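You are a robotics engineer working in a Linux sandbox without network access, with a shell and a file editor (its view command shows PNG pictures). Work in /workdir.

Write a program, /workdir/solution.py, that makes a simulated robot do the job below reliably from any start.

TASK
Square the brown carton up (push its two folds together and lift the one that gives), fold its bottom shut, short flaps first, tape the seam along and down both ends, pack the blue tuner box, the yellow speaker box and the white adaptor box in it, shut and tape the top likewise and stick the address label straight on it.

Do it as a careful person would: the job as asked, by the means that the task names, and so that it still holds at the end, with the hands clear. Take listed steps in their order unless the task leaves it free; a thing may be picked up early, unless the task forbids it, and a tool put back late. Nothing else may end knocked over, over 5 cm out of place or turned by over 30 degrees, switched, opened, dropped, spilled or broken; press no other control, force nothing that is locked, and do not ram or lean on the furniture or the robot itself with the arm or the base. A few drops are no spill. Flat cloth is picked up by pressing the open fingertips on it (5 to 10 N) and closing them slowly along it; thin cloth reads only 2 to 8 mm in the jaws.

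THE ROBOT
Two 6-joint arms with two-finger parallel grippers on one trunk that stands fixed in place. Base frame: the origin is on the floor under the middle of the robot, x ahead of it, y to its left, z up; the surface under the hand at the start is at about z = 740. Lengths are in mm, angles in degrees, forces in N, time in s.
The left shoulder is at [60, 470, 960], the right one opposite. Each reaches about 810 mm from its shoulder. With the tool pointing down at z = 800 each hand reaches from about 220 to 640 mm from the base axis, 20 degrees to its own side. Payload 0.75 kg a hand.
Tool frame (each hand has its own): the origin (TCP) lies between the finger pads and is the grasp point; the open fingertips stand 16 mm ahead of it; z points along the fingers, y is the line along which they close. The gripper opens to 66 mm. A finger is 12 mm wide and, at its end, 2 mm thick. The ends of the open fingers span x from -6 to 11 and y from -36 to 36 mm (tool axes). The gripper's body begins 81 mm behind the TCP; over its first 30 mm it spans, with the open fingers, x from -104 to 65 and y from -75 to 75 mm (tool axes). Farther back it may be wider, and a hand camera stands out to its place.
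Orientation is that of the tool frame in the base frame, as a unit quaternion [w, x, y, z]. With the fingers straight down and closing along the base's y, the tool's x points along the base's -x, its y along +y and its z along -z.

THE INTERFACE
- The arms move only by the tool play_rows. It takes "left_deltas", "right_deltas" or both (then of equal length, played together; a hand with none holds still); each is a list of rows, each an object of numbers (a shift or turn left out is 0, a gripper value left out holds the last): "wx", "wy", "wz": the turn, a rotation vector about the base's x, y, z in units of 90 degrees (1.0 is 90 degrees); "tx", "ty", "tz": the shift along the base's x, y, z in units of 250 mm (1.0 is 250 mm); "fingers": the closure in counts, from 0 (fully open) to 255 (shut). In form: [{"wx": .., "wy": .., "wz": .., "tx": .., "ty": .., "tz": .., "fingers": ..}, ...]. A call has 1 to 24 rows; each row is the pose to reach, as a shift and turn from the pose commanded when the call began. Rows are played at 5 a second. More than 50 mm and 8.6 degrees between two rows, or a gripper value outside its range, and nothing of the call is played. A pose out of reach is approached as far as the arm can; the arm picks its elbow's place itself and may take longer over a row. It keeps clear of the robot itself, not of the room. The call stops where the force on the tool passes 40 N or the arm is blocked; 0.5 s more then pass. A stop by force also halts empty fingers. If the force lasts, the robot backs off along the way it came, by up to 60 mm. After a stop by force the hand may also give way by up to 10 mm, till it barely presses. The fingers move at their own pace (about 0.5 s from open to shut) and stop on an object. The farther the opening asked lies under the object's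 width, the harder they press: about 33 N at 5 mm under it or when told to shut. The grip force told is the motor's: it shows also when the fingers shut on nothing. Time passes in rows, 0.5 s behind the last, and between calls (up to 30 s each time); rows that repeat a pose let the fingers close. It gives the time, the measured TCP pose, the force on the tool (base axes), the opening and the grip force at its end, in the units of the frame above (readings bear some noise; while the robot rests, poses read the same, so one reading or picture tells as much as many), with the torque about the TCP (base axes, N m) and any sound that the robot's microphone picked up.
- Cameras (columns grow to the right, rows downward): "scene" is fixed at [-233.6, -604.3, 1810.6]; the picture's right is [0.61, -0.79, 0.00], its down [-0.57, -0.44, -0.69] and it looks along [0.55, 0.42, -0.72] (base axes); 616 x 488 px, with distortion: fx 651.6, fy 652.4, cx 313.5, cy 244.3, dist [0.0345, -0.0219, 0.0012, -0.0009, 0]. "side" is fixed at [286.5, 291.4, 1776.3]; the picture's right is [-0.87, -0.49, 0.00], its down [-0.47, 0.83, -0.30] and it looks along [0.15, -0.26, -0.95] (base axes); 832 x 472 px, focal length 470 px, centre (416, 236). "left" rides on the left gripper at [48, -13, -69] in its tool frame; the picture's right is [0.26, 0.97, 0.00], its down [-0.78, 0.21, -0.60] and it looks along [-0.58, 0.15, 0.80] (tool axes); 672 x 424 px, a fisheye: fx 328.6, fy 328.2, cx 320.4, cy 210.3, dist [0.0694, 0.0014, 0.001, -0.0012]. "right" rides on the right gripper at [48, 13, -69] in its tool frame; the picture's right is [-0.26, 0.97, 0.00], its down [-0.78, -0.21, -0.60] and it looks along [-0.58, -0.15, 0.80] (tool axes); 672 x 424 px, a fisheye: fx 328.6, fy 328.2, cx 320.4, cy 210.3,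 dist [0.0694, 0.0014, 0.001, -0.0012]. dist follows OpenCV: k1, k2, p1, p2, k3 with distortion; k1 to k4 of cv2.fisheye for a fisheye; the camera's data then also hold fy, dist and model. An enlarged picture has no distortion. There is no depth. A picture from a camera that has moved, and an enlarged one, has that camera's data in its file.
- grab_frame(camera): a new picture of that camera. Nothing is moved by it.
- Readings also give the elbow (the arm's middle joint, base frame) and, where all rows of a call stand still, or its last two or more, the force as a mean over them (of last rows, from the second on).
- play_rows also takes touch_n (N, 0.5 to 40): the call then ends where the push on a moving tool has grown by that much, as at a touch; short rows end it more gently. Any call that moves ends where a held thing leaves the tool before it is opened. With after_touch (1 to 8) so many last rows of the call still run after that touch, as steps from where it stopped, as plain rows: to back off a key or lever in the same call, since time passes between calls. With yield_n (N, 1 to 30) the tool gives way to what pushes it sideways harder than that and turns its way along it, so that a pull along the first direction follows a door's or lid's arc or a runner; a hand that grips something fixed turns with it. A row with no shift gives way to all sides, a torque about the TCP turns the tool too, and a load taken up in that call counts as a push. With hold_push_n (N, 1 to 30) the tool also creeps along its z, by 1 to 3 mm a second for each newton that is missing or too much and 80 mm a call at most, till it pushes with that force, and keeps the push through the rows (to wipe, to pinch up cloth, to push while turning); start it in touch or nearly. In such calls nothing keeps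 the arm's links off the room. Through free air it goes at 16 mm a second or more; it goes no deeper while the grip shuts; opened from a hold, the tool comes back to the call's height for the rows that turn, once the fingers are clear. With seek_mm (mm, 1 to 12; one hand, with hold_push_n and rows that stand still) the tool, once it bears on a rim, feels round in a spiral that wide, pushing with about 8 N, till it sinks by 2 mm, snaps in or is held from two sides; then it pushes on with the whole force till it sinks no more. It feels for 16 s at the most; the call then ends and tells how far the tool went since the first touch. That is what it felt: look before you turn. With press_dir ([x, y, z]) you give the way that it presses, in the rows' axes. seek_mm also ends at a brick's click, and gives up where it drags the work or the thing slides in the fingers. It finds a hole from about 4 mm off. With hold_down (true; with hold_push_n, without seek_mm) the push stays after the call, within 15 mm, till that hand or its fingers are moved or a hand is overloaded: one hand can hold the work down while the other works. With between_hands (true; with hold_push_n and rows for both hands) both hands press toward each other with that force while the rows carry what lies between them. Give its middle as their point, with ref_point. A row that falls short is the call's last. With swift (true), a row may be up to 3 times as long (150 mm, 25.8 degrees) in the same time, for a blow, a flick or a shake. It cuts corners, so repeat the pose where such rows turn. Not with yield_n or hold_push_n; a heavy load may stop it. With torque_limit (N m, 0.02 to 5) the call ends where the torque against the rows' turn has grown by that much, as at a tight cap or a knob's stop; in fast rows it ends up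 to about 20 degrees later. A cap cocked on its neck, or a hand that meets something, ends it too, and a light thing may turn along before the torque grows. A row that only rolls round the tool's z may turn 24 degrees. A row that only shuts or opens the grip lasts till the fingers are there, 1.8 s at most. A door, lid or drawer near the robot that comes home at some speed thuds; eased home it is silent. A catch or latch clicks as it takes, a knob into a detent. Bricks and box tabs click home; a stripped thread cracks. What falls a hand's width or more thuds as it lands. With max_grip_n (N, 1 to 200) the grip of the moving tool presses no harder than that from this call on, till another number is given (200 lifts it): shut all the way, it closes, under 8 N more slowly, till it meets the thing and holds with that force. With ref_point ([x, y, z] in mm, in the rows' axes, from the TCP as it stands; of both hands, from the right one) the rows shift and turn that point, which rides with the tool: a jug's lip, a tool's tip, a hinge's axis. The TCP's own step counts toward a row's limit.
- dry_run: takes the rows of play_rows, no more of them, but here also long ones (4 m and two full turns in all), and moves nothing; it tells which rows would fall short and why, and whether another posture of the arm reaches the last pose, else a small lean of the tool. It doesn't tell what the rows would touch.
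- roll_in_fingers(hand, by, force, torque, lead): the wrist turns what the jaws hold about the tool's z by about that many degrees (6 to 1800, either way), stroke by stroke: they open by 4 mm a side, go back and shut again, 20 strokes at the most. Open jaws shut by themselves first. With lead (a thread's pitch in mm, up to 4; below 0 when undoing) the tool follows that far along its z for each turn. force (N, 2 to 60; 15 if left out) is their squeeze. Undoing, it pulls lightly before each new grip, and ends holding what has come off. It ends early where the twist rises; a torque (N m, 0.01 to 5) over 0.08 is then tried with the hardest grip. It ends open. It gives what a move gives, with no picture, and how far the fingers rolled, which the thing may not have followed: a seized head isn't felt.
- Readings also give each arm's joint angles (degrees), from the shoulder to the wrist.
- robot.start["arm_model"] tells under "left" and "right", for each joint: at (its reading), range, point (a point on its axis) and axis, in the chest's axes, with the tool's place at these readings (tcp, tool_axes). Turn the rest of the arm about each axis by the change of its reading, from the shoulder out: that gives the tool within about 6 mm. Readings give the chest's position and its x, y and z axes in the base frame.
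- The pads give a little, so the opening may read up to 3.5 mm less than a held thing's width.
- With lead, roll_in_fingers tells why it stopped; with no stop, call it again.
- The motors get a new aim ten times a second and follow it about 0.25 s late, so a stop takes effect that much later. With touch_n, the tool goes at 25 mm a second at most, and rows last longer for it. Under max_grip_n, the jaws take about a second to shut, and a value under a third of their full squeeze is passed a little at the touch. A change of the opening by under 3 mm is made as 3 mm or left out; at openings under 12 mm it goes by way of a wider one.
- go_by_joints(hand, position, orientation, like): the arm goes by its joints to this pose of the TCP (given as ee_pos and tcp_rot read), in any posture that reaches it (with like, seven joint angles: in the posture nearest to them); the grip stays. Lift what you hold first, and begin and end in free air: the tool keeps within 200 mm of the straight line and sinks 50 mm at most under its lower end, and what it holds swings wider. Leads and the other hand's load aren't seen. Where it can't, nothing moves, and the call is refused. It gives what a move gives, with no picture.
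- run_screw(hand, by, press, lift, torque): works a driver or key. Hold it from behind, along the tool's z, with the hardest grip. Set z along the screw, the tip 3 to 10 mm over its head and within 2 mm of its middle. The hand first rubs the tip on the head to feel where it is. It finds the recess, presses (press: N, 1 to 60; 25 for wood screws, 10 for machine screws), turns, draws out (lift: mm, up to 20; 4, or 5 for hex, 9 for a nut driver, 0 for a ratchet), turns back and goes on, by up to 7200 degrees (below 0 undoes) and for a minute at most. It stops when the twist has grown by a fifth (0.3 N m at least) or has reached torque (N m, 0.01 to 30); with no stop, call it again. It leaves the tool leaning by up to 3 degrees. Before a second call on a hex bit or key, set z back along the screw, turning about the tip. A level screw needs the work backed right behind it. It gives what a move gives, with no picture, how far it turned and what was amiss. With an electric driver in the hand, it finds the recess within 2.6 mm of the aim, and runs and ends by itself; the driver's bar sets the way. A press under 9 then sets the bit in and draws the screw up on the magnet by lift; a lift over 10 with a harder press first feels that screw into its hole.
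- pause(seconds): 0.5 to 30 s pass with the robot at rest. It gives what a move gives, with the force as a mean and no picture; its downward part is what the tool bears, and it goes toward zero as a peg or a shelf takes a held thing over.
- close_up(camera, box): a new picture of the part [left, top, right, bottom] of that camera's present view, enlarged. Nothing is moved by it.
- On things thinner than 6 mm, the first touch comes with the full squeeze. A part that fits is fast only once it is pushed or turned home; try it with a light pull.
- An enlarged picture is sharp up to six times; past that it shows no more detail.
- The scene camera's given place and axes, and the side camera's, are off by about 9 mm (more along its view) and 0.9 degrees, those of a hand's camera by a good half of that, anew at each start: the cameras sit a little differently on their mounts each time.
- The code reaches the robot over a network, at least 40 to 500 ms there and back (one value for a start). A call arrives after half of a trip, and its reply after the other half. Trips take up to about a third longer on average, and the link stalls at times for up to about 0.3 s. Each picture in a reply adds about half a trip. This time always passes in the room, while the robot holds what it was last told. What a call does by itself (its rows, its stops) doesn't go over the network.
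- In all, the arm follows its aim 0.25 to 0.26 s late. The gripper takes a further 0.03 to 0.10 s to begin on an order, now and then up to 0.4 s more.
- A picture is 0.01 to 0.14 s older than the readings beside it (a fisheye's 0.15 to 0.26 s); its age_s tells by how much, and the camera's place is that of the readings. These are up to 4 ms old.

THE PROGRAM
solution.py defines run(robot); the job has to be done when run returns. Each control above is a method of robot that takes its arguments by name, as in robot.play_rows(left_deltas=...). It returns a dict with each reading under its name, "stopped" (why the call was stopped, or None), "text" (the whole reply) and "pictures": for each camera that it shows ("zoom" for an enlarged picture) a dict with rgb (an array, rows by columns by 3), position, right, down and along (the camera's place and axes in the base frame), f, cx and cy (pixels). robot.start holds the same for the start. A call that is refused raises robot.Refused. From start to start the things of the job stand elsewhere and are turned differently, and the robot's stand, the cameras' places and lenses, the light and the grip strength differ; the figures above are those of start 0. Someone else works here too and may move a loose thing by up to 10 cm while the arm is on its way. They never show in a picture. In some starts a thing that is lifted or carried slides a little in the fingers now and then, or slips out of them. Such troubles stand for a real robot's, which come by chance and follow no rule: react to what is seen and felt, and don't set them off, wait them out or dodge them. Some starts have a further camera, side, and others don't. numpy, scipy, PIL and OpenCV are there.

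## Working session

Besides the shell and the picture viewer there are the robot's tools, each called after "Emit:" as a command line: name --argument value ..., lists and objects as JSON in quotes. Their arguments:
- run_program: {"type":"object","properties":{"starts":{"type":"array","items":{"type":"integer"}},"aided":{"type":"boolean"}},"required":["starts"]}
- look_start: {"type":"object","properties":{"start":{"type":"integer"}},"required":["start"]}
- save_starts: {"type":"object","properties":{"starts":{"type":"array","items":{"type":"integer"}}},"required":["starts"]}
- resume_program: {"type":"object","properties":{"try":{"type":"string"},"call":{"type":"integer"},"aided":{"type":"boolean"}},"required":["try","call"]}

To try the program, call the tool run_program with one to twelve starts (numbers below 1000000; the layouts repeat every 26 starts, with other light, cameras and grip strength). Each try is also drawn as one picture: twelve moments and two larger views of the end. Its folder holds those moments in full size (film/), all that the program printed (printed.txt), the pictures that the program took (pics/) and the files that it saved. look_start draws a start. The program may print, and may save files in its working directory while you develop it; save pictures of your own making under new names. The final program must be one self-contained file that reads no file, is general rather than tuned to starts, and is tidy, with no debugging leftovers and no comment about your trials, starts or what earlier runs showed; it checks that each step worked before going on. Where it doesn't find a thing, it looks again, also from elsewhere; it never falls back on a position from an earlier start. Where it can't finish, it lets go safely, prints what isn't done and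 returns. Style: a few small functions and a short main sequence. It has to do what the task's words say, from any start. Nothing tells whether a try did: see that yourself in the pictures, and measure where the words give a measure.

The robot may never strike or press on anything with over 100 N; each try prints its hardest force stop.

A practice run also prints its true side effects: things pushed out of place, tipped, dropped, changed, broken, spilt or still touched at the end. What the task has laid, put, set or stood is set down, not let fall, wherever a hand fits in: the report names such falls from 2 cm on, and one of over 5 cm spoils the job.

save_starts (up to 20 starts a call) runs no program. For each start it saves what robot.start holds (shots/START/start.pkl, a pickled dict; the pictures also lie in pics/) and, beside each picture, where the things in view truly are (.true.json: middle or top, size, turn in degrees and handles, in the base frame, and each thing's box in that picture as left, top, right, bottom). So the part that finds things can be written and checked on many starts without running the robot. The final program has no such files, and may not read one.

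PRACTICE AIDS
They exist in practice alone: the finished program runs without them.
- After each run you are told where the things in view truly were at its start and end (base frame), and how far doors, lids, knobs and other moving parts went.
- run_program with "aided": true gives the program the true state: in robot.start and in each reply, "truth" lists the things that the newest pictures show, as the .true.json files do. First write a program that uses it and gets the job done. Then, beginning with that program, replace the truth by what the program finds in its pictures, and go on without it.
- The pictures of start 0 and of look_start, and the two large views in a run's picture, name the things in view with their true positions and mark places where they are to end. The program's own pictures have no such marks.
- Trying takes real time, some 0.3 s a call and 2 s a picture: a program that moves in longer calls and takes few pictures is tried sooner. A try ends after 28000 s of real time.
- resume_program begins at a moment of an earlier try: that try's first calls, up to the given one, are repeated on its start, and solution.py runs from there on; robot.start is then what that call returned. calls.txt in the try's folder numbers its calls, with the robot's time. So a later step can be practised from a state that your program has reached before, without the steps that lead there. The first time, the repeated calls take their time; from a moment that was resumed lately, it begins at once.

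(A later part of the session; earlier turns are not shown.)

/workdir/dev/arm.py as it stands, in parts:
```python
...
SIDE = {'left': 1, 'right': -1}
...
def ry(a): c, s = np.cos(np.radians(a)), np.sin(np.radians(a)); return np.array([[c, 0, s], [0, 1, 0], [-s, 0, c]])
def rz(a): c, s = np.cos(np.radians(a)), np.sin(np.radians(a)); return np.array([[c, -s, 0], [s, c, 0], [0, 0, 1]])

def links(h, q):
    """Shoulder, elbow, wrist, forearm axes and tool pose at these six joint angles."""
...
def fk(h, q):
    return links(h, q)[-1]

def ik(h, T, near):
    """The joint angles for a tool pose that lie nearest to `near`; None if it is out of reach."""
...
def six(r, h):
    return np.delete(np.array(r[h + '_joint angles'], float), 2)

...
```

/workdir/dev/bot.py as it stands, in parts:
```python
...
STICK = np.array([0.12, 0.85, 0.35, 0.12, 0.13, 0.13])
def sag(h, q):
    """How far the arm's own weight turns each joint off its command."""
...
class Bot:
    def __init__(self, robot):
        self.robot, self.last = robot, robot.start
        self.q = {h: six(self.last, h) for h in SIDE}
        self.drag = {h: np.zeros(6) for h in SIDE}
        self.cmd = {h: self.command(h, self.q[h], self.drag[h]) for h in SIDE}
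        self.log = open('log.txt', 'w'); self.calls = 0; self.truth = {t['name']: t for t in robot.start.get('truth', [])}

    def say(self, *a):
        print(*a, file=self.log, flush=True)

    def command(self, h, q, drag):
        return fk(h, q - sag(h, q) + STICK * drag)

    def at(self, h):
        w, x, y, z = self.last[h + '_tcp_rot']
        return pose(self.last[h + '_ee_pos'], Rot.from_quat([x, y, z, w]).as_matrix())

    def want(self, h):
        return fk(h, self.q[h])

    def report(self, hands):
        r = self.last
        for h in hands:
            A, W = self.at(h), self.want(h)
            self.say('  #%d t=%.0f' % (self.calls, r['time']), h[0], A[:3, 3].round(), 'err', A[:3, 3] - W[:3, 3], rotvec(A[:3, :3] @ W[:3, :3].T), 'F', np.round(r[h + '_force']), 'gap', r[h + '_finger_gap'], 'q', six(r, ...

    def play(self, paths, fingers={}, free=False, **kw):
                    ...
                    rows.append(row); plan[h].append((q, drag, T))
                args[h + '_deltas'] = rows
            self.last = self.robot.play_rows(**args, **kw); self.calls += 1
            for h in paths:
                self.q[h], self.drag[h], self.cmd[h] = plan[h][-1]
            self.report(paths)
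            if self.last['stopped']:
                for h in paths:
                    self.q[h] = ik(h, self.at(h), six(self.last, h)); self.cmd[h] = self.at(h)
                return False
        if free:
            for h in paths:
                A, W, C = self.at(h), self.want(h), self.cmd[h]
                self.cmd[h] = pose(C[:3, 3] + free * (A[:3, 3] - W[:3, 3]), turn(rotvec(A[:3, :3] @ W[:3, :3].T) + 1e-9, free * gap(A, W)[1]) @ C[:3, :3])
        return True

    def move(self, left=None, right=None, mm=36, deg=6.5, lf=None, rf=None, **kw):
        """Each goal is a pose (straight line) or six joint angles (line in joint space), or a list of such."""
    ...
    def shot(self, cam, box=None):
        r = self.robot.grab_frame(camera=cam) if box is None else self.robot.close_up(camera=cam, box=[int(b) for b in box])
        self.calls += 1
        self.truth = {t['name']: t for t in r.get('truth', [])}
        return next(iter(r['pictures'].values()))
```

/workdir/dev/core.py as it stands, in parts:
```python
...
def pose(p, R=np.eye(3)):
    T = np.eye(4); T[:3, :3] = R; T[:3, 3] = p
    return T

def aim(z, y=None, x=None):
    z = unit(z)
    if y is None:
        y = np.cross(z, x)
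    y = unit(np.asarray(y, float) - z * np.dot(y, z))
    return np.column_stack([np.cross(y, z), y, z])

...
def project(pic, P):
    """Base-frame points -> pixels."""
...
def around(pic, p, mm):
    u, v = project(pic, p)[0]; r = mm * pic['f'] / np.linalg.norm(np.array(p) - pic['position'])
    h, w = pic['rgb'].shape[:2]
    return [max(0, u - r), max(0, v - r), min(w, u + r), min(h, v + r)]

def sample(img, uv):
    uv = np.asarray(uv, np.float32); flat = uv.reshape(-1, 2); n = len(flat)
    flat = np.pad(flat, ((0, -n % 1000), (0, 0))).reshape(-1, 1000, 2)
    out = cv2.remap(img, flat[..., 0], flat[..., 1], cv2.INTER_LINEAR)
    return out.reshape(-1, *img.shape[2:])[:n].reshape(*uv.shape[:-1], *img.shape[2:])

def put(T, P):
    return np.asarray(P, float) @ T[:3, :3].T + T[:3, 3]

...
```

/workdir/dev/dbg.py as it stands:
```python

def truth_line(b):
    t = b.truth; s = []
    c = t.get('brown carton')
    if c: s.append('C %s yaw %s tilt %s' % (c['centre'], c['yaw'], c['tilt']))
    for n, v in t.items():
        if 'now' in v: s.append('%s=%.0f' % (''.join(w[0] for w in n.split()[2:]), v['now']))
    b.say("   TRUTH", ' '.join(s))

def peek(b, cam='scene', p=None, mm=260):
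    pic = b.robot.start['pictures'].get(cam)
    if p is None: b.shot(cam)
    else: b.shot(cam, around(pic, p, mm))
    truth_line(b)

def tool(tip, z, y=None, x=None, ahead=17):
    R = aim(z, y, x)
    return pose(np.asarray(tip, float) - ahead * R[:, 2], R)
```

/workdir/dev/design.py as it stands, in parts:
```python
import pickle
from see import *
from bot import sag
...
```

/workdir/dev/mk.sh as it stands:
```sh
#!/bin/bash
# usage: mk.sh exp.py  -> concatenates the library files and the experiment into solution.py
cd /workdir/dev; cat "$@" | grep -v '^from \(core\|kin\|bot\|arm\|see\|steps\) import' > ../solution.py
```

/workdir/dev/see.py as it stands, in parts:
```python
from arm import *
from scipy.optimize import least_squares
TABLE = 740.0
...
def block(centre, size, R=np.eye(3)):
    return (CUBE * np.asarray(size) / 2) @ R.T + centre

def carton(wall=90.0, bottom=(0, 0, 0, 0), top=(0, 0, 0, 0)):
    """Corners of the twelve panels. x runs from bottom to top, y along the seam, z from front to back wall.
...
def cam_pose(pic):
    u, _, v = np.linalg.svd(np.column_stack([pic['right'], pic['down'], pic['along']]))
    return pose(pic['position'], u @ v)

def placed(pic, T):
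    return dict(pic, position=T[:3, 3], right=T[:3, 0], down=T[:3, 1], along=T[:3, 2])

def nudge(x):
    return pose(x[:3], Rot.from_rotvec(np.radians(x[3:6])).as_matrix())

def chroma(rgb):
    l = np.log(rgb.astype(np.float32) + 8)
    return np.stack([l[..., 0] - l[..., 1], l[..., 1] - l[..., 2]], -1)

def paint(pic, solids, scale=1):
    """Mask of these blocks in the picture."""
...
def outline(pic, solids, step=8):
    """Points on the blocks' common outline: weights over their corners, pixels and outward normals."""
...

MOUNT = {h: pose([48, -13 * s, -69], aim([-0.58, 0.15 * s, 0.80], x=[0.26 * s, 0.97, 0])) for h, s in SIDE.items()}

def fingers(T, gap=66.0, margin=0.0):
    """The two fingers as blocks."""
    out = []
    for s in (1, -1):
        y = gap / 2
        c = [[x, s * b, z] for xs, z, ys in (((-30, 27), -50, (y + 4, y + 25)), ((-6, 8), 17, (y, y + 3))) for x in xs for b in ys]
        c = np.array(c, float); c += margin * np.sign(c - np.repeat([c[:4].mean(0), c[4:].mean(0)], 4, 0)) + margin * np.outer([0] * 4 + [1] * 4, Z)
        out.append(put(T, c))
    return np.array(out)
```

```bash
cd /workdir/dev; python3 - <<'E'
s=open('see.py').read()
i=s.index("MOUNT = {"); j=s.index("def fingers")
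s=s[:i]+s[j:]
s+='''

def hand_blocks(T, gap=66.0, margin=0.0):
    parts = [((0, 0, -85), (44, 152, 30)), ((0, 0, -120), (50, 44, 40)), ((-82, 0, -118), (56, 44, 54)), ((-40, 0, -125), (40, 30, 24)),
             ((44, 0, -76), (42, 46, 20)), ((0, 0, -185), (62, 76, 90))]
    return np.concatenate([fingers(T, gap, margin), [put(T, block(c, np.add(s, 2 * margin))) for c, s in parts]])

def arm_blocks(h, q, gap=66.0, margin=0.0):
    shoulder, elbow, wrist, F, T = links(h, q)
    upper = rz(-SIDE[h] * q[0]) @ ry(q[1])
    return np.concatenate([hand_blocks(T, gap, margin), [block((elbow + wrist) / 2, np.add([340, 80, 80], 2 * margin), F),
                           block(shoulder + upper @ [25, 0, 150], np.add([100, 90, 360], 2 * margin), upper)]])

def likeness(view, colour, spread=(0.12, 0.2)):
    return np.exp(-(((view['chroma'] - colour) / spread) ** 2).sum(-1)).astype(np.float32)

def main_colour(view, mask, colour, spread=(0.12, 0.2)):
    """The commonest colour near the expected one within the mask."""
    c = view['chroma'][(mask > 0) & (view['clear'] > 0)]
    for k in (1.3, 0.8, 0.5):
        near = c[(np.abs(c - colour) < k * np.array(spread)).all(1)]
        if len(near) < 30: break
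        colour = np.median(near, 0)
    return colour

def edge_hits(view, solids, like, reach, step=8):
    """Where the blocks' outline really lies: corner weights, pixels and normals of the edges found within reach."""
    W, p, n = outline(view, solids, step)
    s = np.arange(-reach - 3, reach + 3.01, 0.5); uv = p[:, None] + n[:, None] * s[:, None]
    a, clear, rgb = sample(like, uv), sample(view['clear'], uv), sample(view['smooth'], uv)
    r = np.linalg.norm(rgb[:, 8:-4] - rgb[:, 4:-8], axis=-1) * np.clip(a[:, :-12] - a[:, 12:], 0, 1) * clear[:, :-12] * clear[:, 12:]
    k = r.argmax(1); good = (r.max(1) > 6) & (k > 0) & (k < r.shape[1] - 1)
    i, k = np.nonzero(good)[0], k[good]
    fine = (r[i, k - 1] - r[i, k + 1]) / (2 * (r[i, k - 1] - 2 * r[i, k] + r[i, k + 1]) - 1e-9)
    return W[i], p[i] + n[i] * (s[6:-6][k] + 0.5 * fine)[:, None], n[i], int((sample(view['clear'], p) > 0.99).sum())

def misses(view, solids, hits):
    W, target, normal, _ = hits
    return ((project(view, W @ solids.reshape(-1, 3)) - target) * normal).sum(1)

def fit(views, likes, model, sigma, reaches, step=8):
    """Adjusts x, from zero and within about sigma, till the outlines of model(x) = [(view, blocks), ...] lie on the edges seen.
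    Gives x and, for each view, the share of the outline that was found."""
    x = np.zeros(len(sigma))
    for reach in reaches:
        hits = [edge_hits(v, s, like, reach, step) for (v, s), like in zip(model(x), likes)]
        scale = max(0.7, reach / 5)
        def cost(x):
            r = np.concatenate([misses(v, s, h) for (v, s), h in zip(model(x), hits)]) / scale
            return np.r_[np.sign(r) * np.sqrt(np.log1p(r * r)) * 0.5, x / sigma]
        x = least_squares(cost, x, x_scale=sigma, max_nfev=12).x
    return x, [(np.abs(misses(v, s, h)) < 1.5).sum() / max(h[3], 20) for (v, s), h in zip(model(x), hits)]

def search(view, like, frame, size, span, turns, cell=3.0):
    """The best place for a rectangle of this colour on the frame's x-y plane, and the share of it that matches."""
    half = np.hypot(*size) / 2 + span; us = np.arange(-half, half, cell)
    U, V = np.meshgrid(us, us, indexing='ij'); best = (-np.inf, None)
    for a in turns:
        F = frame @ pose([0, 0, 0], rz(a))
        uv = project(view, put(F, np.stack([U, V, 0 * U], -1).reshape(-1, 3)))
        score = ((sample(like, uv) - 0.4) * sample(view['clear'], uv)).reshape(U.shape)
        r = cv2.boxFilter(score, -1, (round(size[1] / cell) | 1, round(size[0] / cell) | 1), borderType=cv2.BORDER_CONSTANT)
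        r[np.hypot(U, V) > span] = -1
        i, j = np.unravel_index(r.argmax(), r.shape)
        if r[i, j] > best[0]: best = (r[i, j], F @ pose([us[i], us[j], 0]))
    return best[1], best[0] / 0.6
'''
open('see.py','w').write(s)

s=open('bot.py').read()
s=s.replace("from arm import *","from see import *")
s=s.replace("""        self.drag = {h""","""        self.bias = {h: np.zeros(16) for h in SIDE}
        self.mount = {h: np.linalg.inv(fk(h, self.q[h])) @ cam_pose(robot.start['pictures'][h]) for h in SIDE if h in robot.start['pictures']}
        self.drag = {h""")
s=s.replace("""        return fk(h, q - sag(h, q) + STICK * drag)
""","""        return fk(h, q - self.error(h, q) - sag(h, q) + STICK * drag)

    def error(self, h, q, bias=None):
        \"\"\"True joint angles less the read ones.\"\"\"
        x = self.bias[h] if bias is None else bias
        return x[:6] + np.r_[0, x[12:16] * sag(h, q)[1:5], 0]

    def joints(self, h):
        q = six(self.last, h)
        return q + self.error(h, q)

    def look(self, h):
        \"\"\"A picture from this hand, with the camera's true place and a mask of what the robot doesn't hide.\"\"\"
        view = placed(self.shot(h), self.at(h) @ self.mount[h] @ nudge(self.bias[h][6:12]))
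        other = 'left' if h == 'right' else 'right'; rough = not self.bias[h].any()
        hidden = paint(view, np.concatenate([fingers(self.at(h), self.last[h + '_finger_gap'], 6 if rough else 2),
                                             arm_blocks(other, self.joints(other), self.last[other + '_finger_gap'], 25 if rough else 5)]))
        hidden[[0, 1, -2, -1]] = hidden[:, [0, 1, -2, -1]] = 1
        smooth = cv2.GaussianBlur(view['rgb'].astype(np.float32), (0, 0), 0.7)
        return dict(view, smooth=smooth, chroma=chroma(smooth), clear=(1 - hidden).astype(np.float32), hand=h, read=six(self.last, h))
""")
s=s.replace("""        w, x, y, z = self.last[h + '_tcp_rot']
        return pose(self.last[h + '_ee_pos'], Rot.from_quat([x, y, z, w]).as_matrix())
""","""        return fk(h, self.joints(h))
""")
s=s.replace("self.q[h] = ik(h, self.at(h), six(self.last, h)); self.cmd[h] = self.at(h)","self.q[h] = self.joints(h); self.cmd[h] = fk(h, six(self.last, h))")
s=s.replace("""                A, W, C = self.at(h), self.want(h), self.cmd[h]
""","""                A, W, C = fk(h, six(self.last, h)), fk(h, self.q[h] - self.error(h, self.q[h])), self.cmd[h]
""")
s=s.replace("'q', six(r, h).round()","'q', self.joints(h).round()")
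open('bot.py','w').write(s)
E
cat > steps.py <<'E'
from bot import *

BROWN = np.array([0.22, 0.38])
PARK = np.array([0, -20, 105, 0, 80, 0.])
SURVEY = np.array([[19, -32, 123, 27, 80, -6], [94, -26, 145, -70, 57, -26], [74, -7, 128, -27, 32, 87],
                   [45, 7, 95, 16, 66, 8], [1, 42, 77, 73, 98, 67], [-1, 3, 143, 85, 66, -20]], float)
BIAS = np.r_[1.5, 1.5, 1.5, 3, 3, 3, 4, 4, 4, 0.4, 0.4, 0.4, 0.7, 0.7, 0.7, 0.7]
FLAT_TOP = pose([0, -85, -77])

def level(p, yaw=0.0):
    return pose(p, rz(yaw))

def yaw_of(T):
    return np.degrees(np.arctan2(T[1, 0], T[0, 0]))

def solve_bias(b, views):
    """Both arms' joint offsets and camera mounts, and the flat carton's place, from several views of it."""
    flat = carton(2.0); likes, cams = [], []
    area = level([430, -20, TABLE + 12])
    for v in views:
        colour = main_colour(v, paint(v, [put(area, block([0, 0, 0], [240, 380, 1]))]), BROWN)
        likes.append(likeness(v, colour))
    spots = [search(v, like, area, (272, 410), 200, np.arange(-24, 25, 3), 5.0)[0] for v, like in zip(views, likes)]
    area = level(np.median([s[:3, 3] for s in spots], 0), np.median([yaw_of(s) for s in spots]))
    C = area @ np.linalg.inv(FLAT_TOP); hits = []
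    for v, like in zip(views, likes):
        T = area @ np.linalg.inv(search(v, like, area, (272, 410), 70, np.arange(-8, 9, 2))[0]) @ cam_pose(v)
        x, _ = fit([v], [like], lambda x: [(placed(v, T @ nudge(x)), put(C, flat))], np.array([30, 30, 30, 4, 4, 4.]), (18, 12, 7, 4))
        hits.append(edge_hits(placed(v, T @ nudge(x)), put(C, flat), like, 3))
    def model(x):
        bias = {'left': x[:16], 'right': x[16:32]}; solids = put(C @ level([x[32], x[33], 0], x[34]), flat)
        return [(placed(v, fk(v['hand'], v['read'] + b.error(v['hand'], v['read'], bias[v['hand']])) @ b.mount[v['hand']] @ nudge(bias[v['hand']][6:12])), solids) for v in views]
    sigma = np.r_[BIAS, BIAS, 30, 30, 5]
    x = least_squares(lambda x: np.concatenate([misses(v, s, h) / 3 for (v, s), h in zip(model(x), hits)] + [x / sigma]), np.zeros(35), x_scale=sigma, loss='soft_l1', max_nfev=12).x
    x, found = fit(views, likes, model, sigma, (6, 3), start=x)
    return {'left': x[:16], 'right': x[16:32]}, C @ level([x[32], x[33], 0], x[34]), found

def calibrate(b):
    views = []
    for q in SURVEY:
        b.move(left=q, right=q, free=0.7)
        b.move(left=q, right=q)
        views += [b.look(h) for h in SIDE]
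    bias, C, found = solve_bias(b, views)
    b.say('found', np.round(found, 2), 'C', C[:3, 3], yaw_of(C), '\n', bias)
    for h in SIDE:
        b.bias[h] = bias[h]; b.q[h] = b.q[h] + b.error(h, b.q[h])
    return C, views
E
sed -i 's/^def fit(views, likes, model, sigma, reaches, step=8):/def fit(views, likes, model, sigma, reaches, step=8, start=None):/; s/^    x = np.zeros(len(sigma))$/    x = np.zeros(len(sigma)) if start is None else start/' see.py
cat >> dbg.py <<'E'

import pickle, os, traceback
def keep(b, name, **extra):
    """State for resume_program."""
    b.say('KEEP', name, 'call', b.calls)
    pickle.dump(({k: getattr(b, k) for k in ('q', 'drag', 'cmd', 'bias', 'mount', 'calls', 'truth')}, extra, {k: v for k, v in b.last.items() if k != 'pictures'}), open(name + '.pkl', 'wb'))

def restore(b, path):
    state, extra, b.last = pickle.load(open(path, 'rb'))
    for k, v in state.items(): setattr(b, k, v)
    return extra

def slim(v):
    return {k: x for k, x in v.items() if k not in ('smooth', 'chroma', 'clear')}
E
cat > e6.py <<'E'
def run(robot):
    b = Bot(robot); things = dict(b.truth)
    C, views = calibrate(b)
    for h in SIDE:
        b.move(**{h: pose([330, 330 * SIDE[h], 1080], aim(-Z, Y))}, free=0.5)
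    for c in ('left', 'right'):
        views.append(b.look(c)); things.update(b.truth)
    b.move(left=pose([400, 400, 1000], aim(-Z, Y)), right=pose([380, -430, 1000], aim(-Z, Y)), free=0.5)
    for c in ('left', 'right'):
        views.append(b.look(c)); things.update(b.truth)
    pickle.dump(([slim(v) for v in views], things, b.bias, C, b.mount), open('survey.pkl', 'wb'))
    keep(b, 'cal', C=C, things=things)
    print(os.path.exists('/workdir/dev/core.py'), os.getcwd())
E
cat > t1.py <<'E'
from steps import *
import pickle
for s in range(26):
    st=pickle.load(open(f'/workdir/shots/{s}/start.pkl','rb'))
    qs={h:[six(st,h)]+list(SURVEY) for h in SIDE}; out=[]
    for k in range(6):
        lo=1e9; d=1e9
        for t in np.linspace(0,1,15):
            B={h:arm_blocks(h,qs[h][k]+(qs[h][k+1]-qs[h][k])*t).reshape(-1,3) for h in SIDE}
            lo=min(lo,*(B[h][:-8,2].min() for h in SIDE)); d=min(d,B['left'][:,1].min()-B['right'][:,1].max())
        out.append((int(lo),int(d)))
    if s==0: print(out)
    else: print(out[0],end='')
E
python3 t1.py; ./mk.sh core.py arm.py see.py bot.py steps.py dbg.py e6.py
```

```text
[(999, 128), (953, 330), (912, 158), (912, 137), (867, 160), (867, 491)]
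(947, 250)(949, 302)(989, 189)(986, 119)(1032, 67)(1030, 186)(948, 185)(947, 129)(1032, 187)(948, 284)(1001, 263)(979, 243)(1017, 131)(947, 131)(987, 108)(1014, 86)(1032, 124)(1032, 168)(986, 294)(948, 208)(1001, 170)(992, 159)(947, 70)(948, 112)(947, 114)
```

Emit:
run_program --starts '[7]' --aided true

```text
start 7: the program ran to its end; ended at 59 s after 33 calls; force stops 0; side effects: none; picture: runs/009_start7/film.png
truly, at the start (base frame, mm): brown carton middle [391.0, 70.0, 742.0], turned -90.0 degrees; blue tuner box middle [547.0, 318.0, 768.0], turned -86.0 degrees; brown carton inside top [346.0, 70.0, 829.0], turned -90.0 degrees; yellow speaker box middle [452.0, 317.0, 766.0], turned -89.0 degrees; white adaptor box middle [352.0, 316.0, 772.0], turned -92.0 degrees; address label middle [513.0, -354.0, 823.0], turned -95.0 degrees; brown carton back wall middle [391.0, -100.0, 752.0], turned to 178.0 degrees (shut 90.0, open 0.0); brown carton back bottom flap middle [298.0, -100.0, 752.0], turned to 0.1 degrees (shut 90.0, open 0.0); brown carton right wall middle [392.0, -135.0, 745.0], turned to 2.0 degrees (shut 90.0, open 0.0); brown carton right bottom flap middle [302.0, -136.0, 745.0], turned to -0.1 degrees (shut 90.0, open 0.0); brown carton back top flap middle [485.0, -99.0, 752.0], turned to 0.1 degrees (shut 90.0, open 0.0); order board middle [442.0, 317.0, 744.0], turned -89.0 degrees; brown carton right top flap middle [482.0, -135.0, 745.0], turned to -0.1 degrees (shut 90.0, open 0.0); brown carton front bottom flap middle [297.0, 69.0, 742.0], turned to -0.0 degrees (shut 90.0, open 0.0); brown carton left wall middle [390.0, 105.0, 749.0], turned to 2.0 degrees (shut 90.0, open 0.0); brown carton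 left bottom flap middle [300.0, 105.0, 749.0], turned to 0.1 degrees (shut 90.0, open 0.0)
truly, at the end (base frame, mm): brown carton middle [391.0, 70.0, 742.0], turned -90.0 degrees; blue tuner box middle [547.0, 318.0, 768.0], turned -86.0 degrees; brown carton inside top [346.0, 70.0, 829.0], turned -90.0 degrees; yellow speaker box middle [452.0, 317.0, 766.0], turned -89.0 degrees; white adaptor box middle [352.0, 316.0, 772.0], turned -92.0 degrees; address label middle [513.0, -354.0, 823.0], turned -95.0 degrees; red tape gun middle [421.0, -473.0, 777.0], turned -5.0 degrees; packing board middle [439.0, -402.0, 744.0], turned -95.0 degrees; order board middle [442.0, 317.0, 744.0], turned -89.0 degrees; label feeder middle [539.0, -356.0, 785.0], turned -95.0 degrees; white lead plug middle [546.0, -593.0, 752.0], turned 0.0 degrees; yellow cloth middle [620.0, 534.0, 760.0], its own corners [[527.0, 603.0, 741.0], [562.0, 502.0, 741.0], [683.0, 439.0, 741.0], [613.0, 620.0, 758.0]], 22% lying open; grey lead plug middle [533.0, -653.0, 752.0], turned -2.0 degrees; blue lead plug middle [503.0, -708.0, 752.0], turned -4.0 degrees; white lead middle [640.0, -593.0, 751.0]; brown carton left wall middle [390.0, 105.0, 749.0], turned to 2.0 degrees (shut 90.0, open 0.0)
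truly, parts that move: brown carton back wall turns from 90 (shut) to 0 (open) degrees: 178 at the start, 178 to 178 on the way, 178 at the end; brown carton back bottom flap turns from 90 (shut) to 0 (open) degrees: 0.1 at the start, 0.1 to 0.1 on the way, 0.1 at the end; brown carton right wall turns from 90 (shut) to 0 (open) degrees: 2 at the start, 2 to 2 on the way, 2 at the end; brown carton right bottom flap turns from 90 (shut) to 0 (open) degrees: -0.1 at the start, -0.1 to -0.1 on the way, -0.1 at the end; brown carton back top flap turns from 90 (shut) to 0 (open) degrees: 0.1 at the start, 0.1 to 0.1 on the way, 0.1 at the end; brown carton right top flap turns from 90 (shut) to 0 (open) degrees: -0.1 at the start, -0.1 to -0.1 on the way, -0.1 at the end; brown carton front bottom flap turns from 90 (shut) to 0 (open) degrees: -0 at the start, -0 to -0 on the way, -0 at the end; brown carton left wall turns from 90 (shut) to 0 (open) degrees: 2 at the start, 2 to 2 on the way, 2 at the end
True /workdir/runs/009_start7
```

```bash
cd /workdir; tail -12 runs/009_start7/log.txt | cut -c1-200; tail -3 runs/009_start7/calls.txt
```

```text
  #20 t=36 r [ 511. -274.  963.] err [-0.4 -1.5  2.5] [ 0.1  0.  -0.2] F [-12.   0.   2.] gap 66.0 q [ 1. 42. 77. 73. 98. 67.]  
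  #23 t=41 l [339. 292. 930.] err [ 0.7 -1.4 -1.2] [-0.4  0.8 -0. ] F [ 9. -0. -6.] gap 66.0 q [ -1.   4. 143.  85.  66. -20.]  
  #23 t=41 r [ 340. -292.  931.] err [ 1.3  0.6 -0.5] [0.4 0.5 0.2] F [ 9. -0. -6.] gap 66.0 q [ -1.   4. 142.  85.  66. -20.]  
  #24 t=42 l [338. 293. 931.] err [ 0.1  0.  -0.7] [-0.1 -0.2  0.2] F [ 9. -0. -5.] gap 66.0 q [ -1.   3. 143.  85.  66. -20.]  
  #24 t=42 r [ 339. -293.  931.] err [ 0.3  0.5 -0.4] [0.3 0.  0.1] F [ 8.  0. -6.] gap 66.0 q [ -1.   3. 143.  85.  66. -20.]  
found [0.8 0.9 1.  0.9 1.  1.  1.  0.7 0.7 0.9 0.8 1. ] C [389.9  70.9 829. ] -0.05713597783378582 
 {'left': array([-0.8,  0.3, -0.1,  2.4,  0. , -4. , -1.1,  6.4, -2.2,  0.5,  0.1,  0.2, -0.1,  0. , -0.2, -0.4]), 'right': array([-1.1,  0.5, -0.3,  2.1,  2.5, -0.7,  4.4,  2.7, -0.6,  0.1, -0.1, -0.
  #27 t=51 l [ 329.  330. 1077.] err [-0.6 -0.2 -3.2] [-0.3  0.1  0.2] F [-7.  5. -7.] gap 66.0 q [ 27. -11.  99.   0.  92.  27.]  
  #28 t=54 r [ 330. -328. 1078.] err [ 0.3  2.  -1.7] [ 0.2  0.  -0.3] F [-7. -4. -5.] gap 66.0 q [ 28. -10.  98.   0.  92.  28.]  
  #31 t=57 l [ 402.  401. 1000.] err [1.6 0.7 0.4] [ 0.3 -0.5  0.1] F [ 1. -0.  5.] gap 66.0 q [ 12.  -1. 103.  -0.  78.  12.]  
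  #31 t=57 r [ 381. -430. 1001.] err [ 1.5 -0.4  1. ] [-0.1 -0.3  0.2] F [ 1. -0.  5.] gap 66.0 q [  7.  -6. 108.  -0.  78.   7.]  
KEEP cal call 33
31 57.1 s play_rows
32 57.5 s grab_frame
33 58.2 s grab_frame
```

```bash
cd /workdir/dev; cat >> dbg.py <<'E'

SCENE = {}
def cams(run='009_start7'):
    import json
    for c in ('scene', 'side'):
        d = json.load(open(f'/workdir/runs/{run}/pics/000_{c}.json'))
        d = {k: (np.array(v) if isinstance(v, list) else v) for k, v in d.items()}
        d['rgb'] = cv2.imread(f'/workdir/runs/{run}/pics/000_{c}.png'); SCENE[c] = d

def peek(b, cam='scene', p=None, mm=260):
    if p is None: b.shot(cam)
    else: b.shot(cam, around(SCENE.get(cam) or b.robot.start['pictures'][cam], p, mm))
    truth_line(b)
cosd = lambda a: np.cos(np.radians(a))
sind = lambda a: np.sin(np.radians(a))
E
cat > e7.py <<'E'
def run(robot):
    b = Bot(robot); C = restore(b, '/workdir/runs/009_start7/cal.pkl')['C']; cams()
    G = C @ pose([0, 0, -89]); R = C[:3, :3]
    P = lambda *p: put(G, p); V = lambda *v: R @ np.array(v, float)
    L = lambda y, z, a=0: tool(P(0, y, z), V(0, -sind(a), -cosd(a)), x=V(0, -1, 0.01))
    Rr = lambda y, z, a=20: tool(P(-10, y, z), V(0, sind(a), -cosd(a)), x=V(0, -1, -1))
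    b.move(left=L(134, 70), right=Rr(-310, 70), lf=0, rf=255, free=1)
    b.move(left=L(134, 15), right=Rr(-310, 15), mm=15, free=1)
    b.move(left=L(134, -3), right=Rr(-310, -3), mm=5)
    peek(b, 'side', P(0, -80, 50), 300)
    b.move(left=L(122, -1), right=Rr(-275, -1), mm=5)
    peek(b, 'side', P(0, -80, 50), 300)
    for a in (8, 20, 35, 50):
        b.move(right=Rr(-120 - 150 * cosd(a), 2 + 160 * sind(a), 20 + a * 0.7), left=L(122, -1), mm=6)
        peek(b, 'scene', P(0, -80, 50), 300)
    keep(b, 'half', C=C)
E
./mk.sh core.py arm.py see.py bot.py steps.py dbg.py e7.py
```

```text
(no output)
```

Emit:
resume_program --try "009_start7" --call 33 --aided true

```text
start 7: the program ran to its end; ended at 81 s after 14 calls; force stops 1, the hardest at 40 N; side effects: order board is still touched; spares carton right is still touched; spares carton left is still touched; picture: runs/010_start7/film.png
truly, at the start (base frame, mm): brown carton middle [391.0, 70.0, 742.0], turned -90.0 degrees; blue tuner box middle [547.0, 318.0, 768.0], turned -86.0 degrees; brown carton inside top [346.0, 70.0, 829.0], turned -90.0 degrees; yellow speaker box middle [452.0, 317.0, 766.0], turned -89.0 degrees; white adaptor box middle [352.0, 316.0, 772.0], turned -92.0 degrees; address label middle [513.0, -354.0, 823.0], turned -95.0 degrees; brown carton back wall middle [391.0, -100.0, 752.0], turned to 178.0 degrees (shut 90.0, open 0.0); brown carton back bottom flap middle [298.0, -100.0, 752.0], turned to 0.1 degrees (shut 90.0, open 0.0); brown carton right wall middle [392.0, -135.0, 745.0], turned to 2.0 degrees (shut 90.0, open 0.0); brown carton right bottom flap middle [302.0, -136.0, 745.0], turned to -0.1 degrees (shut 90.0, open 0.0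); brown carton back top flap middle [485.0, -99.0, 752.0], turned to 0.1 degrees (shut 90.0, open 0.0); order board middle [442.0, 317.0, 744.0], turned -89.0 degrees; brown carton right top flap middle [482.0, -135.0, 745.0], turned to -0.1 degrees (shut 90.0, open 0.0); brown carton front bottom flap middle [297.0, 69.0, 742.0], turned to -0.0 degrees (shut 90.0, open 0.0); brown carton left wall middle [390.0, 105.0, 749.0], turned to 2.0 degrees (shut 90.0, open 0.0); brown carton left bottom flap middle [300.0, 105.0, 749.0], turned to 0.1 degrees (shut 90.0, open 0.0)
truly, at the end (base frame, mm): brown carton middle [401.0, 87.0, 776.0], turned -88.0 degrees; blue tuner box middle [548.0, 327.0, 768.0], turned -86.0 degrees; brown carton inside top [355.0, 110.0, 859.0], turned -88.0 degrees; yellow speaker box middle [453.0, 326.0, 766.0], turned -89.0 degrees; white adaptor box middle [354.0, 324.0, 772.0], turned -92.0 degrees; address label middle [513.0, -354.0, 823.0], turned -95.0 degrees; brown carton left wall middle [400.0, 123.0, 773.0], turned to 2.0 degrees (shut 90.0, open 0.0); brown carton right wall middle [409.0, -108.0, 839.0], turned to 2.0 degrees (shut 90.0, open 0.0); order board middle [443.0, 328.0, 744.0], turned -89.0 degrees; brown carton left top flap middle [489.0, 126.0, 773.0], turned to 0.1 degrees (shut 90.0, open 0.0); brown carton left bottom flap middle [310.0, 119.0, 773.0], turned to 0.1 degrees (shut 90.0, open 0.0); brown carton right bottom flap middle [319.0, -112.0, 838.0], turned to -0.1 degrees (shut 90.0, open 0.0); brown carton back wall middle [407.0, -73.0, 835.0], turned to 178.0 degrees (shut 90.0, open 0.0); brown carton right top flap middle [499.0, -105.0, 838.0], turned to -0.1 degrees (shut 90.0, open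 0.0); brown carton front top flap middle [495.0, 91.0, 776.0], turned to 0.0 degrees (shut 90.0, open 0.0); brown carton front bottom flap middle [307.0, 83.0, 776.0], turned to 0.0 degrees (shut 90.0, open 0.0)
truly, parts that move: brown carton back wall turns from 90 (shut) to 0 (open) degrees: 178 at the start, 178 to 178 on the way, 178 at the end; brown carton back bottom flap turns from 90 (shut) to 0 (open) degrees: 0.1 at the start, 0.1 to 0.1 on the way, 0.1 at the end; brown carton right wall turns from 90 (shut) to 0 (open) degrees: 2 at the start, 2 to 2 on the way, 2 at the end; brown carton right bottom flap turns from 90 (shut) to 0 (open) degrees: -0.1 at the start, -0.1 to -0.1 on the way, -0.1 at the end; brown carton back top flap turns from 90 (shut) to 0 (open) degrees: 0.1 at the start, 0.1 to 0.1 on the way, 0.1 at the end; brown carton right top flap turns from 90 (shut) to 0 (open) degrees: -0.1 at the start, -0.1 to -0.1 on the way, -0.1 at the end; brown carton front bottom flap turns from 90 (shut) to 0 (open) degrees: -0 at the start, -0 to -0 on the way, 0 at the end; brown carton left wall turns from 90 (shut) to 0 (open) degrees: 2 at the start, 2 to 2 on the way, 2 at the end
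```

```bash
cd /workdir; ls runs | tail -1; cut -c1-170 runs/$(ls runs | tail -1)/log.txt; dev/mont.py last '0' -c 3 -s 0.6
```

```text
010_start7
  #34 t=62 l [388. 205. 828.] err [-2.4  0.2  0.6] [ 0.  -0.1 -0.4] F [-7.  6.  1.] gap 66.0 q [ 39.  25. 102.  -0.  53. 129.]  
  #34 t=62 r [ 378. -245.  826.] err [-2.  -0.3  0.3] [0. 0. 0.] F [-7. -4.  3.] gap 0.0 q [ 26.  17. 119.  29.  39. -86.]  
  #35 t=64 l [392. 202. 773.] err [ 2.2 -2.9  1.2] [-0.5 -0.2  0.1] F [ 2. -2.  4.] gap 66.0 q [ 39.  32. 102.   0.  45. 129.]  
  #35 t=64 r [ 381. -243.  771.] err [0.9 1.8 0.5] [ 0.3 -0.2  0.3] F [1. 0. 4.] gap 0.0 q [ 26.  26. 119.  37.  31. -95.]  
  #36 t=66 l [391. 204. 762.] err [ 0.7 -0.7  8.1] [-0.5 -0.3 -0.1] F [-4.  2. 18.] gap 66.0 q [ 39.  33. 103.   0.  43. 128.]  
  #36 t=66 r [ 381. -245.  757.] err [ 1.1 -0.4  4.4] [-0.  -0.3 -0.2] F [-6. -6. 16.] gap 0.0 q [ 26.  28. 119.  39.  29. -97.]  
   TRUTH C [391.0, 70.0, 742.0] yaw -90.0 tilt 0 lw=2 rw=2 ltf=0 lbf=0 rbf=-0 bw=178 rtf=-0 ftf=-0
  #38 t=69 l [391. 201. 756.] err [ 1.4  8.5 -0.3] [ 0.8  0.5 -0.4] F [-10.  15.   8.] gap 66.0 q [ 39.  35. 101.  -0.  45. 129.]  
  #38 t=69 r [ 386. -223.  757.] err [  6.1 -12.7   2.3] [-0.8 -0.2 -1.2] F [ -8. -21.  14.] gap 0.0 q [ 29.  29. 116.  35.  29. -90.]  
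   TRUTH C [391.0, 74.0, 742.0] yaw -90.0 tilt 0 rw=2 lw=2 rbf=-0 bw=178 ltf=0 lbf=0 rtf=-0 bbf=0 ftf=0
  #40 t=72 l [392. 202. 755.] err [ 1.7  9.4 -0.7] [ 1.1  0.4 -0.5] F [-9. 16.  8.] gap 66.0 q [ 39.  35. 101.  -1.  45. 129.]  
  #40 t=72 r [ 385. -223.  769.] err [  5.6 -17.7 -10.4] [-1.8  0.2 -1. ] F [ 10. -12.  -7.] gap 0.0 q [ 27.  28. 117.  44.  31. -99.]  
   TRUTH C [391.0, 74.0, 745.0] yaw -90.0 tilt 2 rw=2 lw=2 rbf=-0 bw=178 ltf=0 lbf=0 rtf=-0 bbf=0 ftf=0
  #42 t=74 l [393. 203. 756.] err [ 2.8 10.2 -0.3] [ 1.2  0.3 -0.4] F [-7. 16. 11.] gap 66.0 q [ 39.  35. 101.  -1.  45. 129.]  
  #42 t=74 r [ 387. -220.  802.] err [  7.1 -20.6  -9. ] [-2.2  0.1 -1.2] F [  8. -18.  -4.] gap 0.0 q [  24.   24.  119.   55.   36. -110.]  
   TRUTH C [392.0, 76.0, 756.0] yaw -90.0 tilt 7 lw=2 rw=2 rbf=-0 ltf=0 lbf=0 bw=178 rtf=-0 bbf=0 ftf=0
  #44 t=77 l [395. 208. 755.] err [ 4.7 14.7 -1. ] [1.7 0.5 0.4] F [-7. 18. 14.] gap 66.0 q [ 39.  35. 101.  -1.  45. 130.]  
  #44 t=77 r [ 395. -210.  842.] err [ 15.  -26.2  -4.2] [-2.3 -0.7 -2.8] F [  8. -28.   1.] gap 0.0 q [  21.   20.  120.   67.   41. -120.]  
   TRUTH C [396.0, 81.0, 768.0] yaw -89.0 tilt 13 lw=2 rw=2 ltf=0 rbf=-0 lbf=0 bw=178 rtf=-0 ftf=0 fbf=0
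  #46 t=80 l [397. 212. 755.] err [ 6.6 18.9 -1. ] [2.1 0.6 1.3] F [-2.  2.  1.] gap 66.0 q [ 38.  35. 101.  -2.  46. 131.] stopped in row 7 (right hand): the force on th
  #46 t=80 r [ 406. -200.  869.] err [ 26.3 -40.8  -5. ] [-2.9 -0.8 -5.1] F [-0. -1. -0.] gap 0.0 q [  19.   20.  121.   79.   47. -129.] stopped in row 7 (right hand): t
   TRUTH C [401.0, 87.0, 776.0] yaw -88.0 tilt 17 lw=2 rw=2 ltf=0 lbf=0 rbf=-0 bw=178 rtf=-0 ftf=0 fbf=0
KEEP half call 47
/workdir/runs/010_start7 7 (1497, 876)
```

View /tmp/m.png

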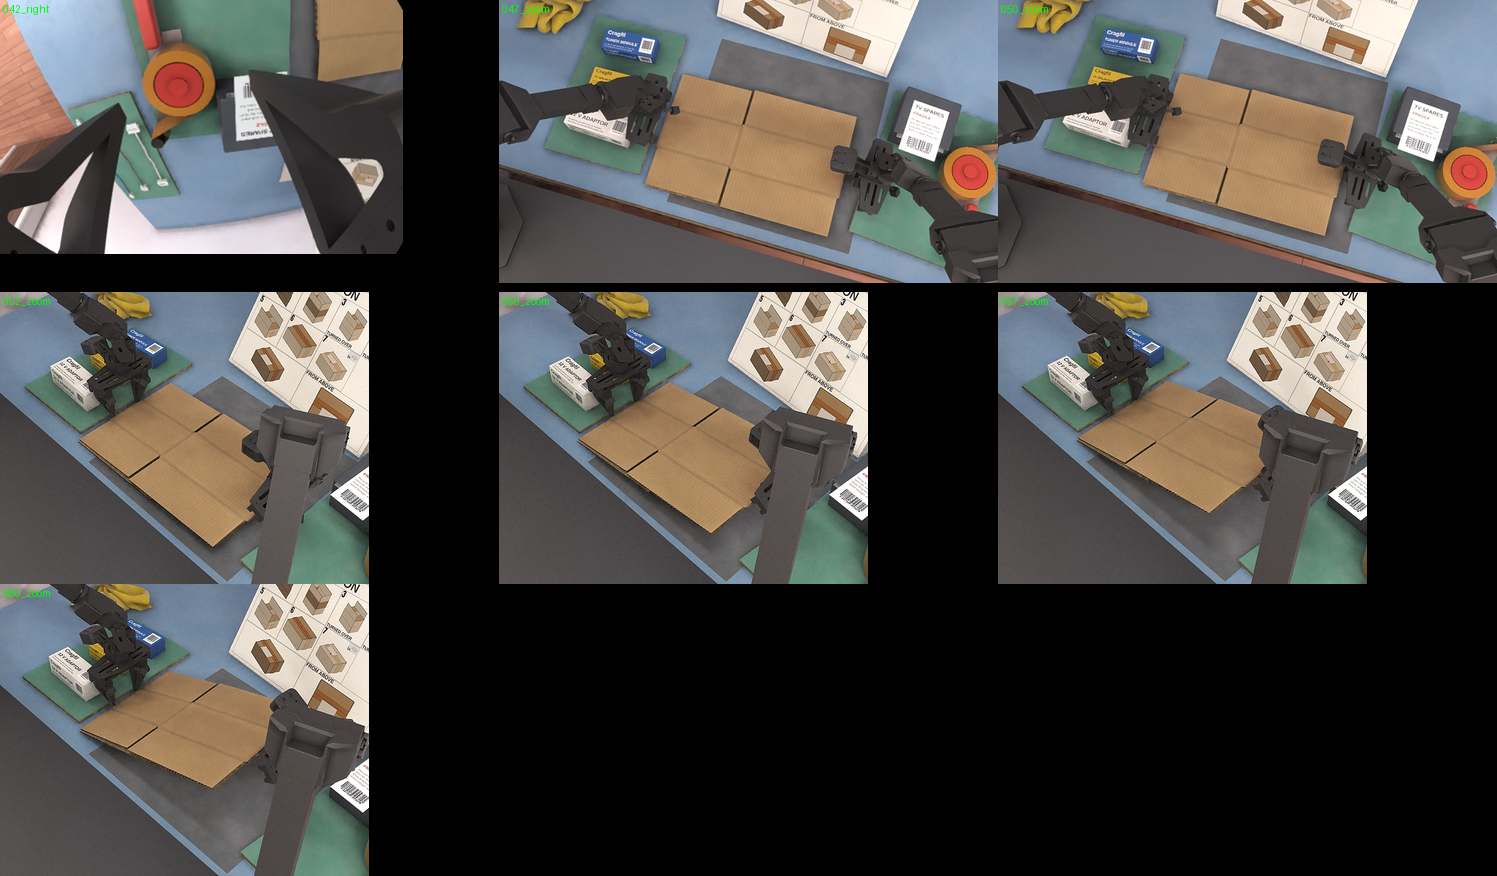

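```bash
cd /workdir/dev; sed -i "s/'%s=%.0f' % (''.join/'%s=%.1f' % (''.join/" dbg.py
cat > e7.py <<'E'
def run(robot):
    b = Bot(robot); C = restore(b, '/workdir/runs/009_start7/cal.pkl')['C']; cams()
    G = C @ pose([0, 0, -89]); R = C[:3, :3]
    P = lambda *p: put(G, p); V = lambda *v: R @ np.array(v, float)
    b.move(right=tool(P(-20, -320, 40), V(0.8, 0.3, -0.6), x=V(0, 0, 1)), rf=0, free=1)
    v = b.look('right'); b.shot('right', around(v, P(50, -290, 8), 30)); b.shot('right', around(v, P(-50, -290, 8), 30))
    b.move(right=tool(P(-20, -320, 140), V(0.8, 0.3, -0.6), x=V(0, 0, 1)))
    L = lambda y, z, a=30: tool(P(0, y, z), V(0.3, -sind(a), -cosd(a)), x=V(0, 1, -1))
    Rr = lambda y, z, a=20: tool(P(0, y, z), V(0, sind(a), -cosd(a)), x=V(0, -1, -1))
    for a, zl, zr in ((35, 0, 0), (5, 0, 0), (35, 0, 6)):
        b.move(left=L(132, 70), right=Rr(-310, 70, a), lf=255, rf=255, free=1)
        b.move(left=L(132, 15), right=Rr(-310, 15, a), mm=15, free=1)
        b.move(left=L(132, zl - 2), right=Rr(-310, zr - 2, a), mm=5)
        for k in (12, 22, 30):
            if not b.move(left=L(120 - k, zl), right=Rr(-290 + k, zr, a), mm=4): break
            peek(b, 'side', P(0, -80, 50), 300)
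        b.move(left=L(132, 8), right=Rr(-310, 8, a), mm=8)
E
./mk.sh core.py arm.py see.py bot.py steps.py dbg.py e7.py; cat > show.sh <<'E'
#!/bin/bash
cd /workdir; r=$(ls runs | tail -1); echo $r; cut -c1-${1:-170} runs/$r/log.txt | tail -${2:-60}; tail -5 runs/$r/printed.txt
E
chmod +x show.sh
```

```text
(no output)
```

Emit:
resume_program --try "009_start7" --call 33 --aided true

```text
start 7: the program crashed; ended at 59 s after 0 calls; force stops 0; side effects: none; picture: runs/011_start7/film.png
truly, at the start (base frame, mm): brown carton middle [391.0, 70.0, 742.0], turned -90.0 degrees; blue tuner box middle [547.0, 318.0, 768.0], turned -86.0 degrees; brown carton inside top [346.0, 70.0, 829.0], turned -90.0 degrees; yellow speaker box middle [452.0, 317.0, 766.0], turned -89.0 degrees; white adaptor box middle [352.0, 316.0, 772.0], turned -92.0 degrees; address label middle [513.0, -354.0, 823.0], turned -95.0 degrees; brown carton back wall middle [391.0, -100.0, 752.0], turned to 178.0 degrees (shut 90.0, open 0.0); brown carton back bottom flap middle [298.0, -100.0, 752.0], turned to 0.1 degrees (shut 90.0, open 0.0); brown carton right wall middle [392.0, -135.0, 745.0], turned to 2.0 degrees (shut 90.0, open 0.0); brown carton right bottom flap middle [302.0, -136.0, 745.0], turned to -0.1 degrees (shut 90.0, open 0.0); brown carton back top flap middle [485.0, -99.0, 752.0], turned to 0.1 degrees (shut 90.0, open 0.0); order board middle [442.0, 317.0, 744.0], turned -89.0 degrees; brown carton right top flap middle [482.0, -135.0, 745.0], turned to -0.1 degrees (shut 90.0, open 0.0); brown carton front bottom flap middle [297.0, 69.0, 742.0], turned to -0.0 degrees (shut 90.0, open 0.0); brown carton left wall middle [390.0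, 105.0, 749.0], turned to 2.0 degrees (shut 90.0, open 0.0); brown carton left bottom flap middle [300.0, 105.0, 749.0], turned to 0.1 degrees (shut 90.0, open 0.0)
truly, at the end (base frame, mm): brown carton middle [391.0, 70.0, 742.0], turned -90.0 degrees; blue tuner box middle [547.0, 318.0, 768.0], turned -86.0 degrees; brown carton inside top [346.0, 70.0, 829.0], turned -90.0 degrees; yellow speaker box middle [452.0, 317.0, 766.0], turned -89.0 degrees; white adaptor box middle [352.0, 316.0, 772.0], turned -92.0 degrees; address label middle [513.0, -354.0, 823.0], turned -95.0 degrees; red tape gun middle [421.0, -473.0, 777.0], turned -5.0 degrees; packing board middle [439.0, -402.0, 744.0], turned -95.0 degrees; order board middle [442.0, 317.0, 744.0], turned -89.0 degrees; label feeder middle [539.0, -356.0, 785.0], turned -95.0 degrees; white lead plug middle [546.0, -593.0, 752.0], turned 0.0 degrees; yellow cloth middle [620.0, 534.0, 760.0], its own corners [[527.0, 603.0, 741.0], [562.0, 502.0, 741.0], [683.0, 439.0, 741.0], [613.0, 620.0, 758.0]], 22% lying open; grey lead plug middle [533.0, -653.0, 752.0], turned -2.0 degrees; blue lead plug middle [503.0, -708.0, 752.0], turned -4.0 degrees; white lead middle [640.0, -593.0, 751.0]; brown carton left wall middle [390.0, 105.0, 749.0], turned to 2.0 degrees (shut 90.0, open 0.0)
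truly, parts that move: brown carton back wall turns from 90 (shut) to 0 (open) degrees: 178 at the start, 178 to 178 on the way, 178 at the end; brown carton back bottom flap turns from 90 (shut) to 0 (open) degrees: 0.1 at the start, 0.1 to 0.1 on the way, 0.1 at the end; brown carton right wall turns from 90 (shut) to 0 (open) degrees: 2 at the start, 2 to 2 on the way, 2 at the end; brown carton right bottom flap turns from 90 (shut) to 0 (open) degrees: -0.1 at the start, -0.1 to -0.1 on the way, -0.1 at the end; brown carton back top flap turns from 90 (shut) to 0 (open) degrees: 0.1 at the start, 0.1 to 0.1 on the way, 0.1 at the end; brown carton right top flap turns from 90 (shut) to 0 (open) degrees: -0.1 at the start, -0.1 to -0.1 on the way, -0.1 at the end; brown carton front bottom flap turns from 90 (shut) to 0 (open) degrees: -0 at the start, -0 to -0 on the way, -0 at the end; brown carton left wall turns from 90 (shut) to 0 (open) degrees: 2 at the start, 2 to 2 on the way, 2 at the end
Traceback (most recent call last):
  File "solution.py", line 490, in run
    b.move(right=tool(P(-20, -320, 40), V(0.8, 0.3, -0.6), x=V(0, 0, 1)), rf=0, free=1)
    ~~~~~~^^^^^^^^^^^^^^^^^^^^^^^^^^^^^^^^^^^^^^^^^^^^^^^^^^^^^^^^^^^^^^^^^^^^^^^^^^^^^
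  File "solution.py", line 382, in move
    Ts = [fk(h, q) for q in [paths[h][-1]] + leg(h, 8)]
                                             ~~~^^^^^^
  File "solution.py", line 377, in leg
    if q is None or (q < LIMITS[:, 0]).any() or (q > LIMITS[:, 1]).any(): raise ValueError('%s out of reach %s %s' % (h, g[:3, 3], q))
                                                                          ^^^^^^^^^^^^^^^^^^^^^^^^^^^^^^^^^^^^^^^^^^^^^^^^^^^^^^^^^^^^
ValueError: right out of reach [ 356.6 -254.   789.8] [ 33.9  15.9 152.7 182.6  41.  -11.9]
```

```bash
cd /workdir; dev/show.sh 110 | grep -B2 TRUTH | grep -v '^--'; ls runs/$(ls runs | tail -1)/pics/*.png | head -9 | xargs -n1 basename | tr '\n' ' '; dev/mont.py last '04[4-9]' '05[0-6]' -c 3 -s 0.6
```

```text
043_right.png Traceback (most recent call last):
  File "/workdir/dev/mont.py", line 17, in <module>
    W=max(i.size[0] for i in ims);H=max(i.size[1] for i in ims); cols=min(cols,len(ims))
ValueError: max() iterable argument is empty
```

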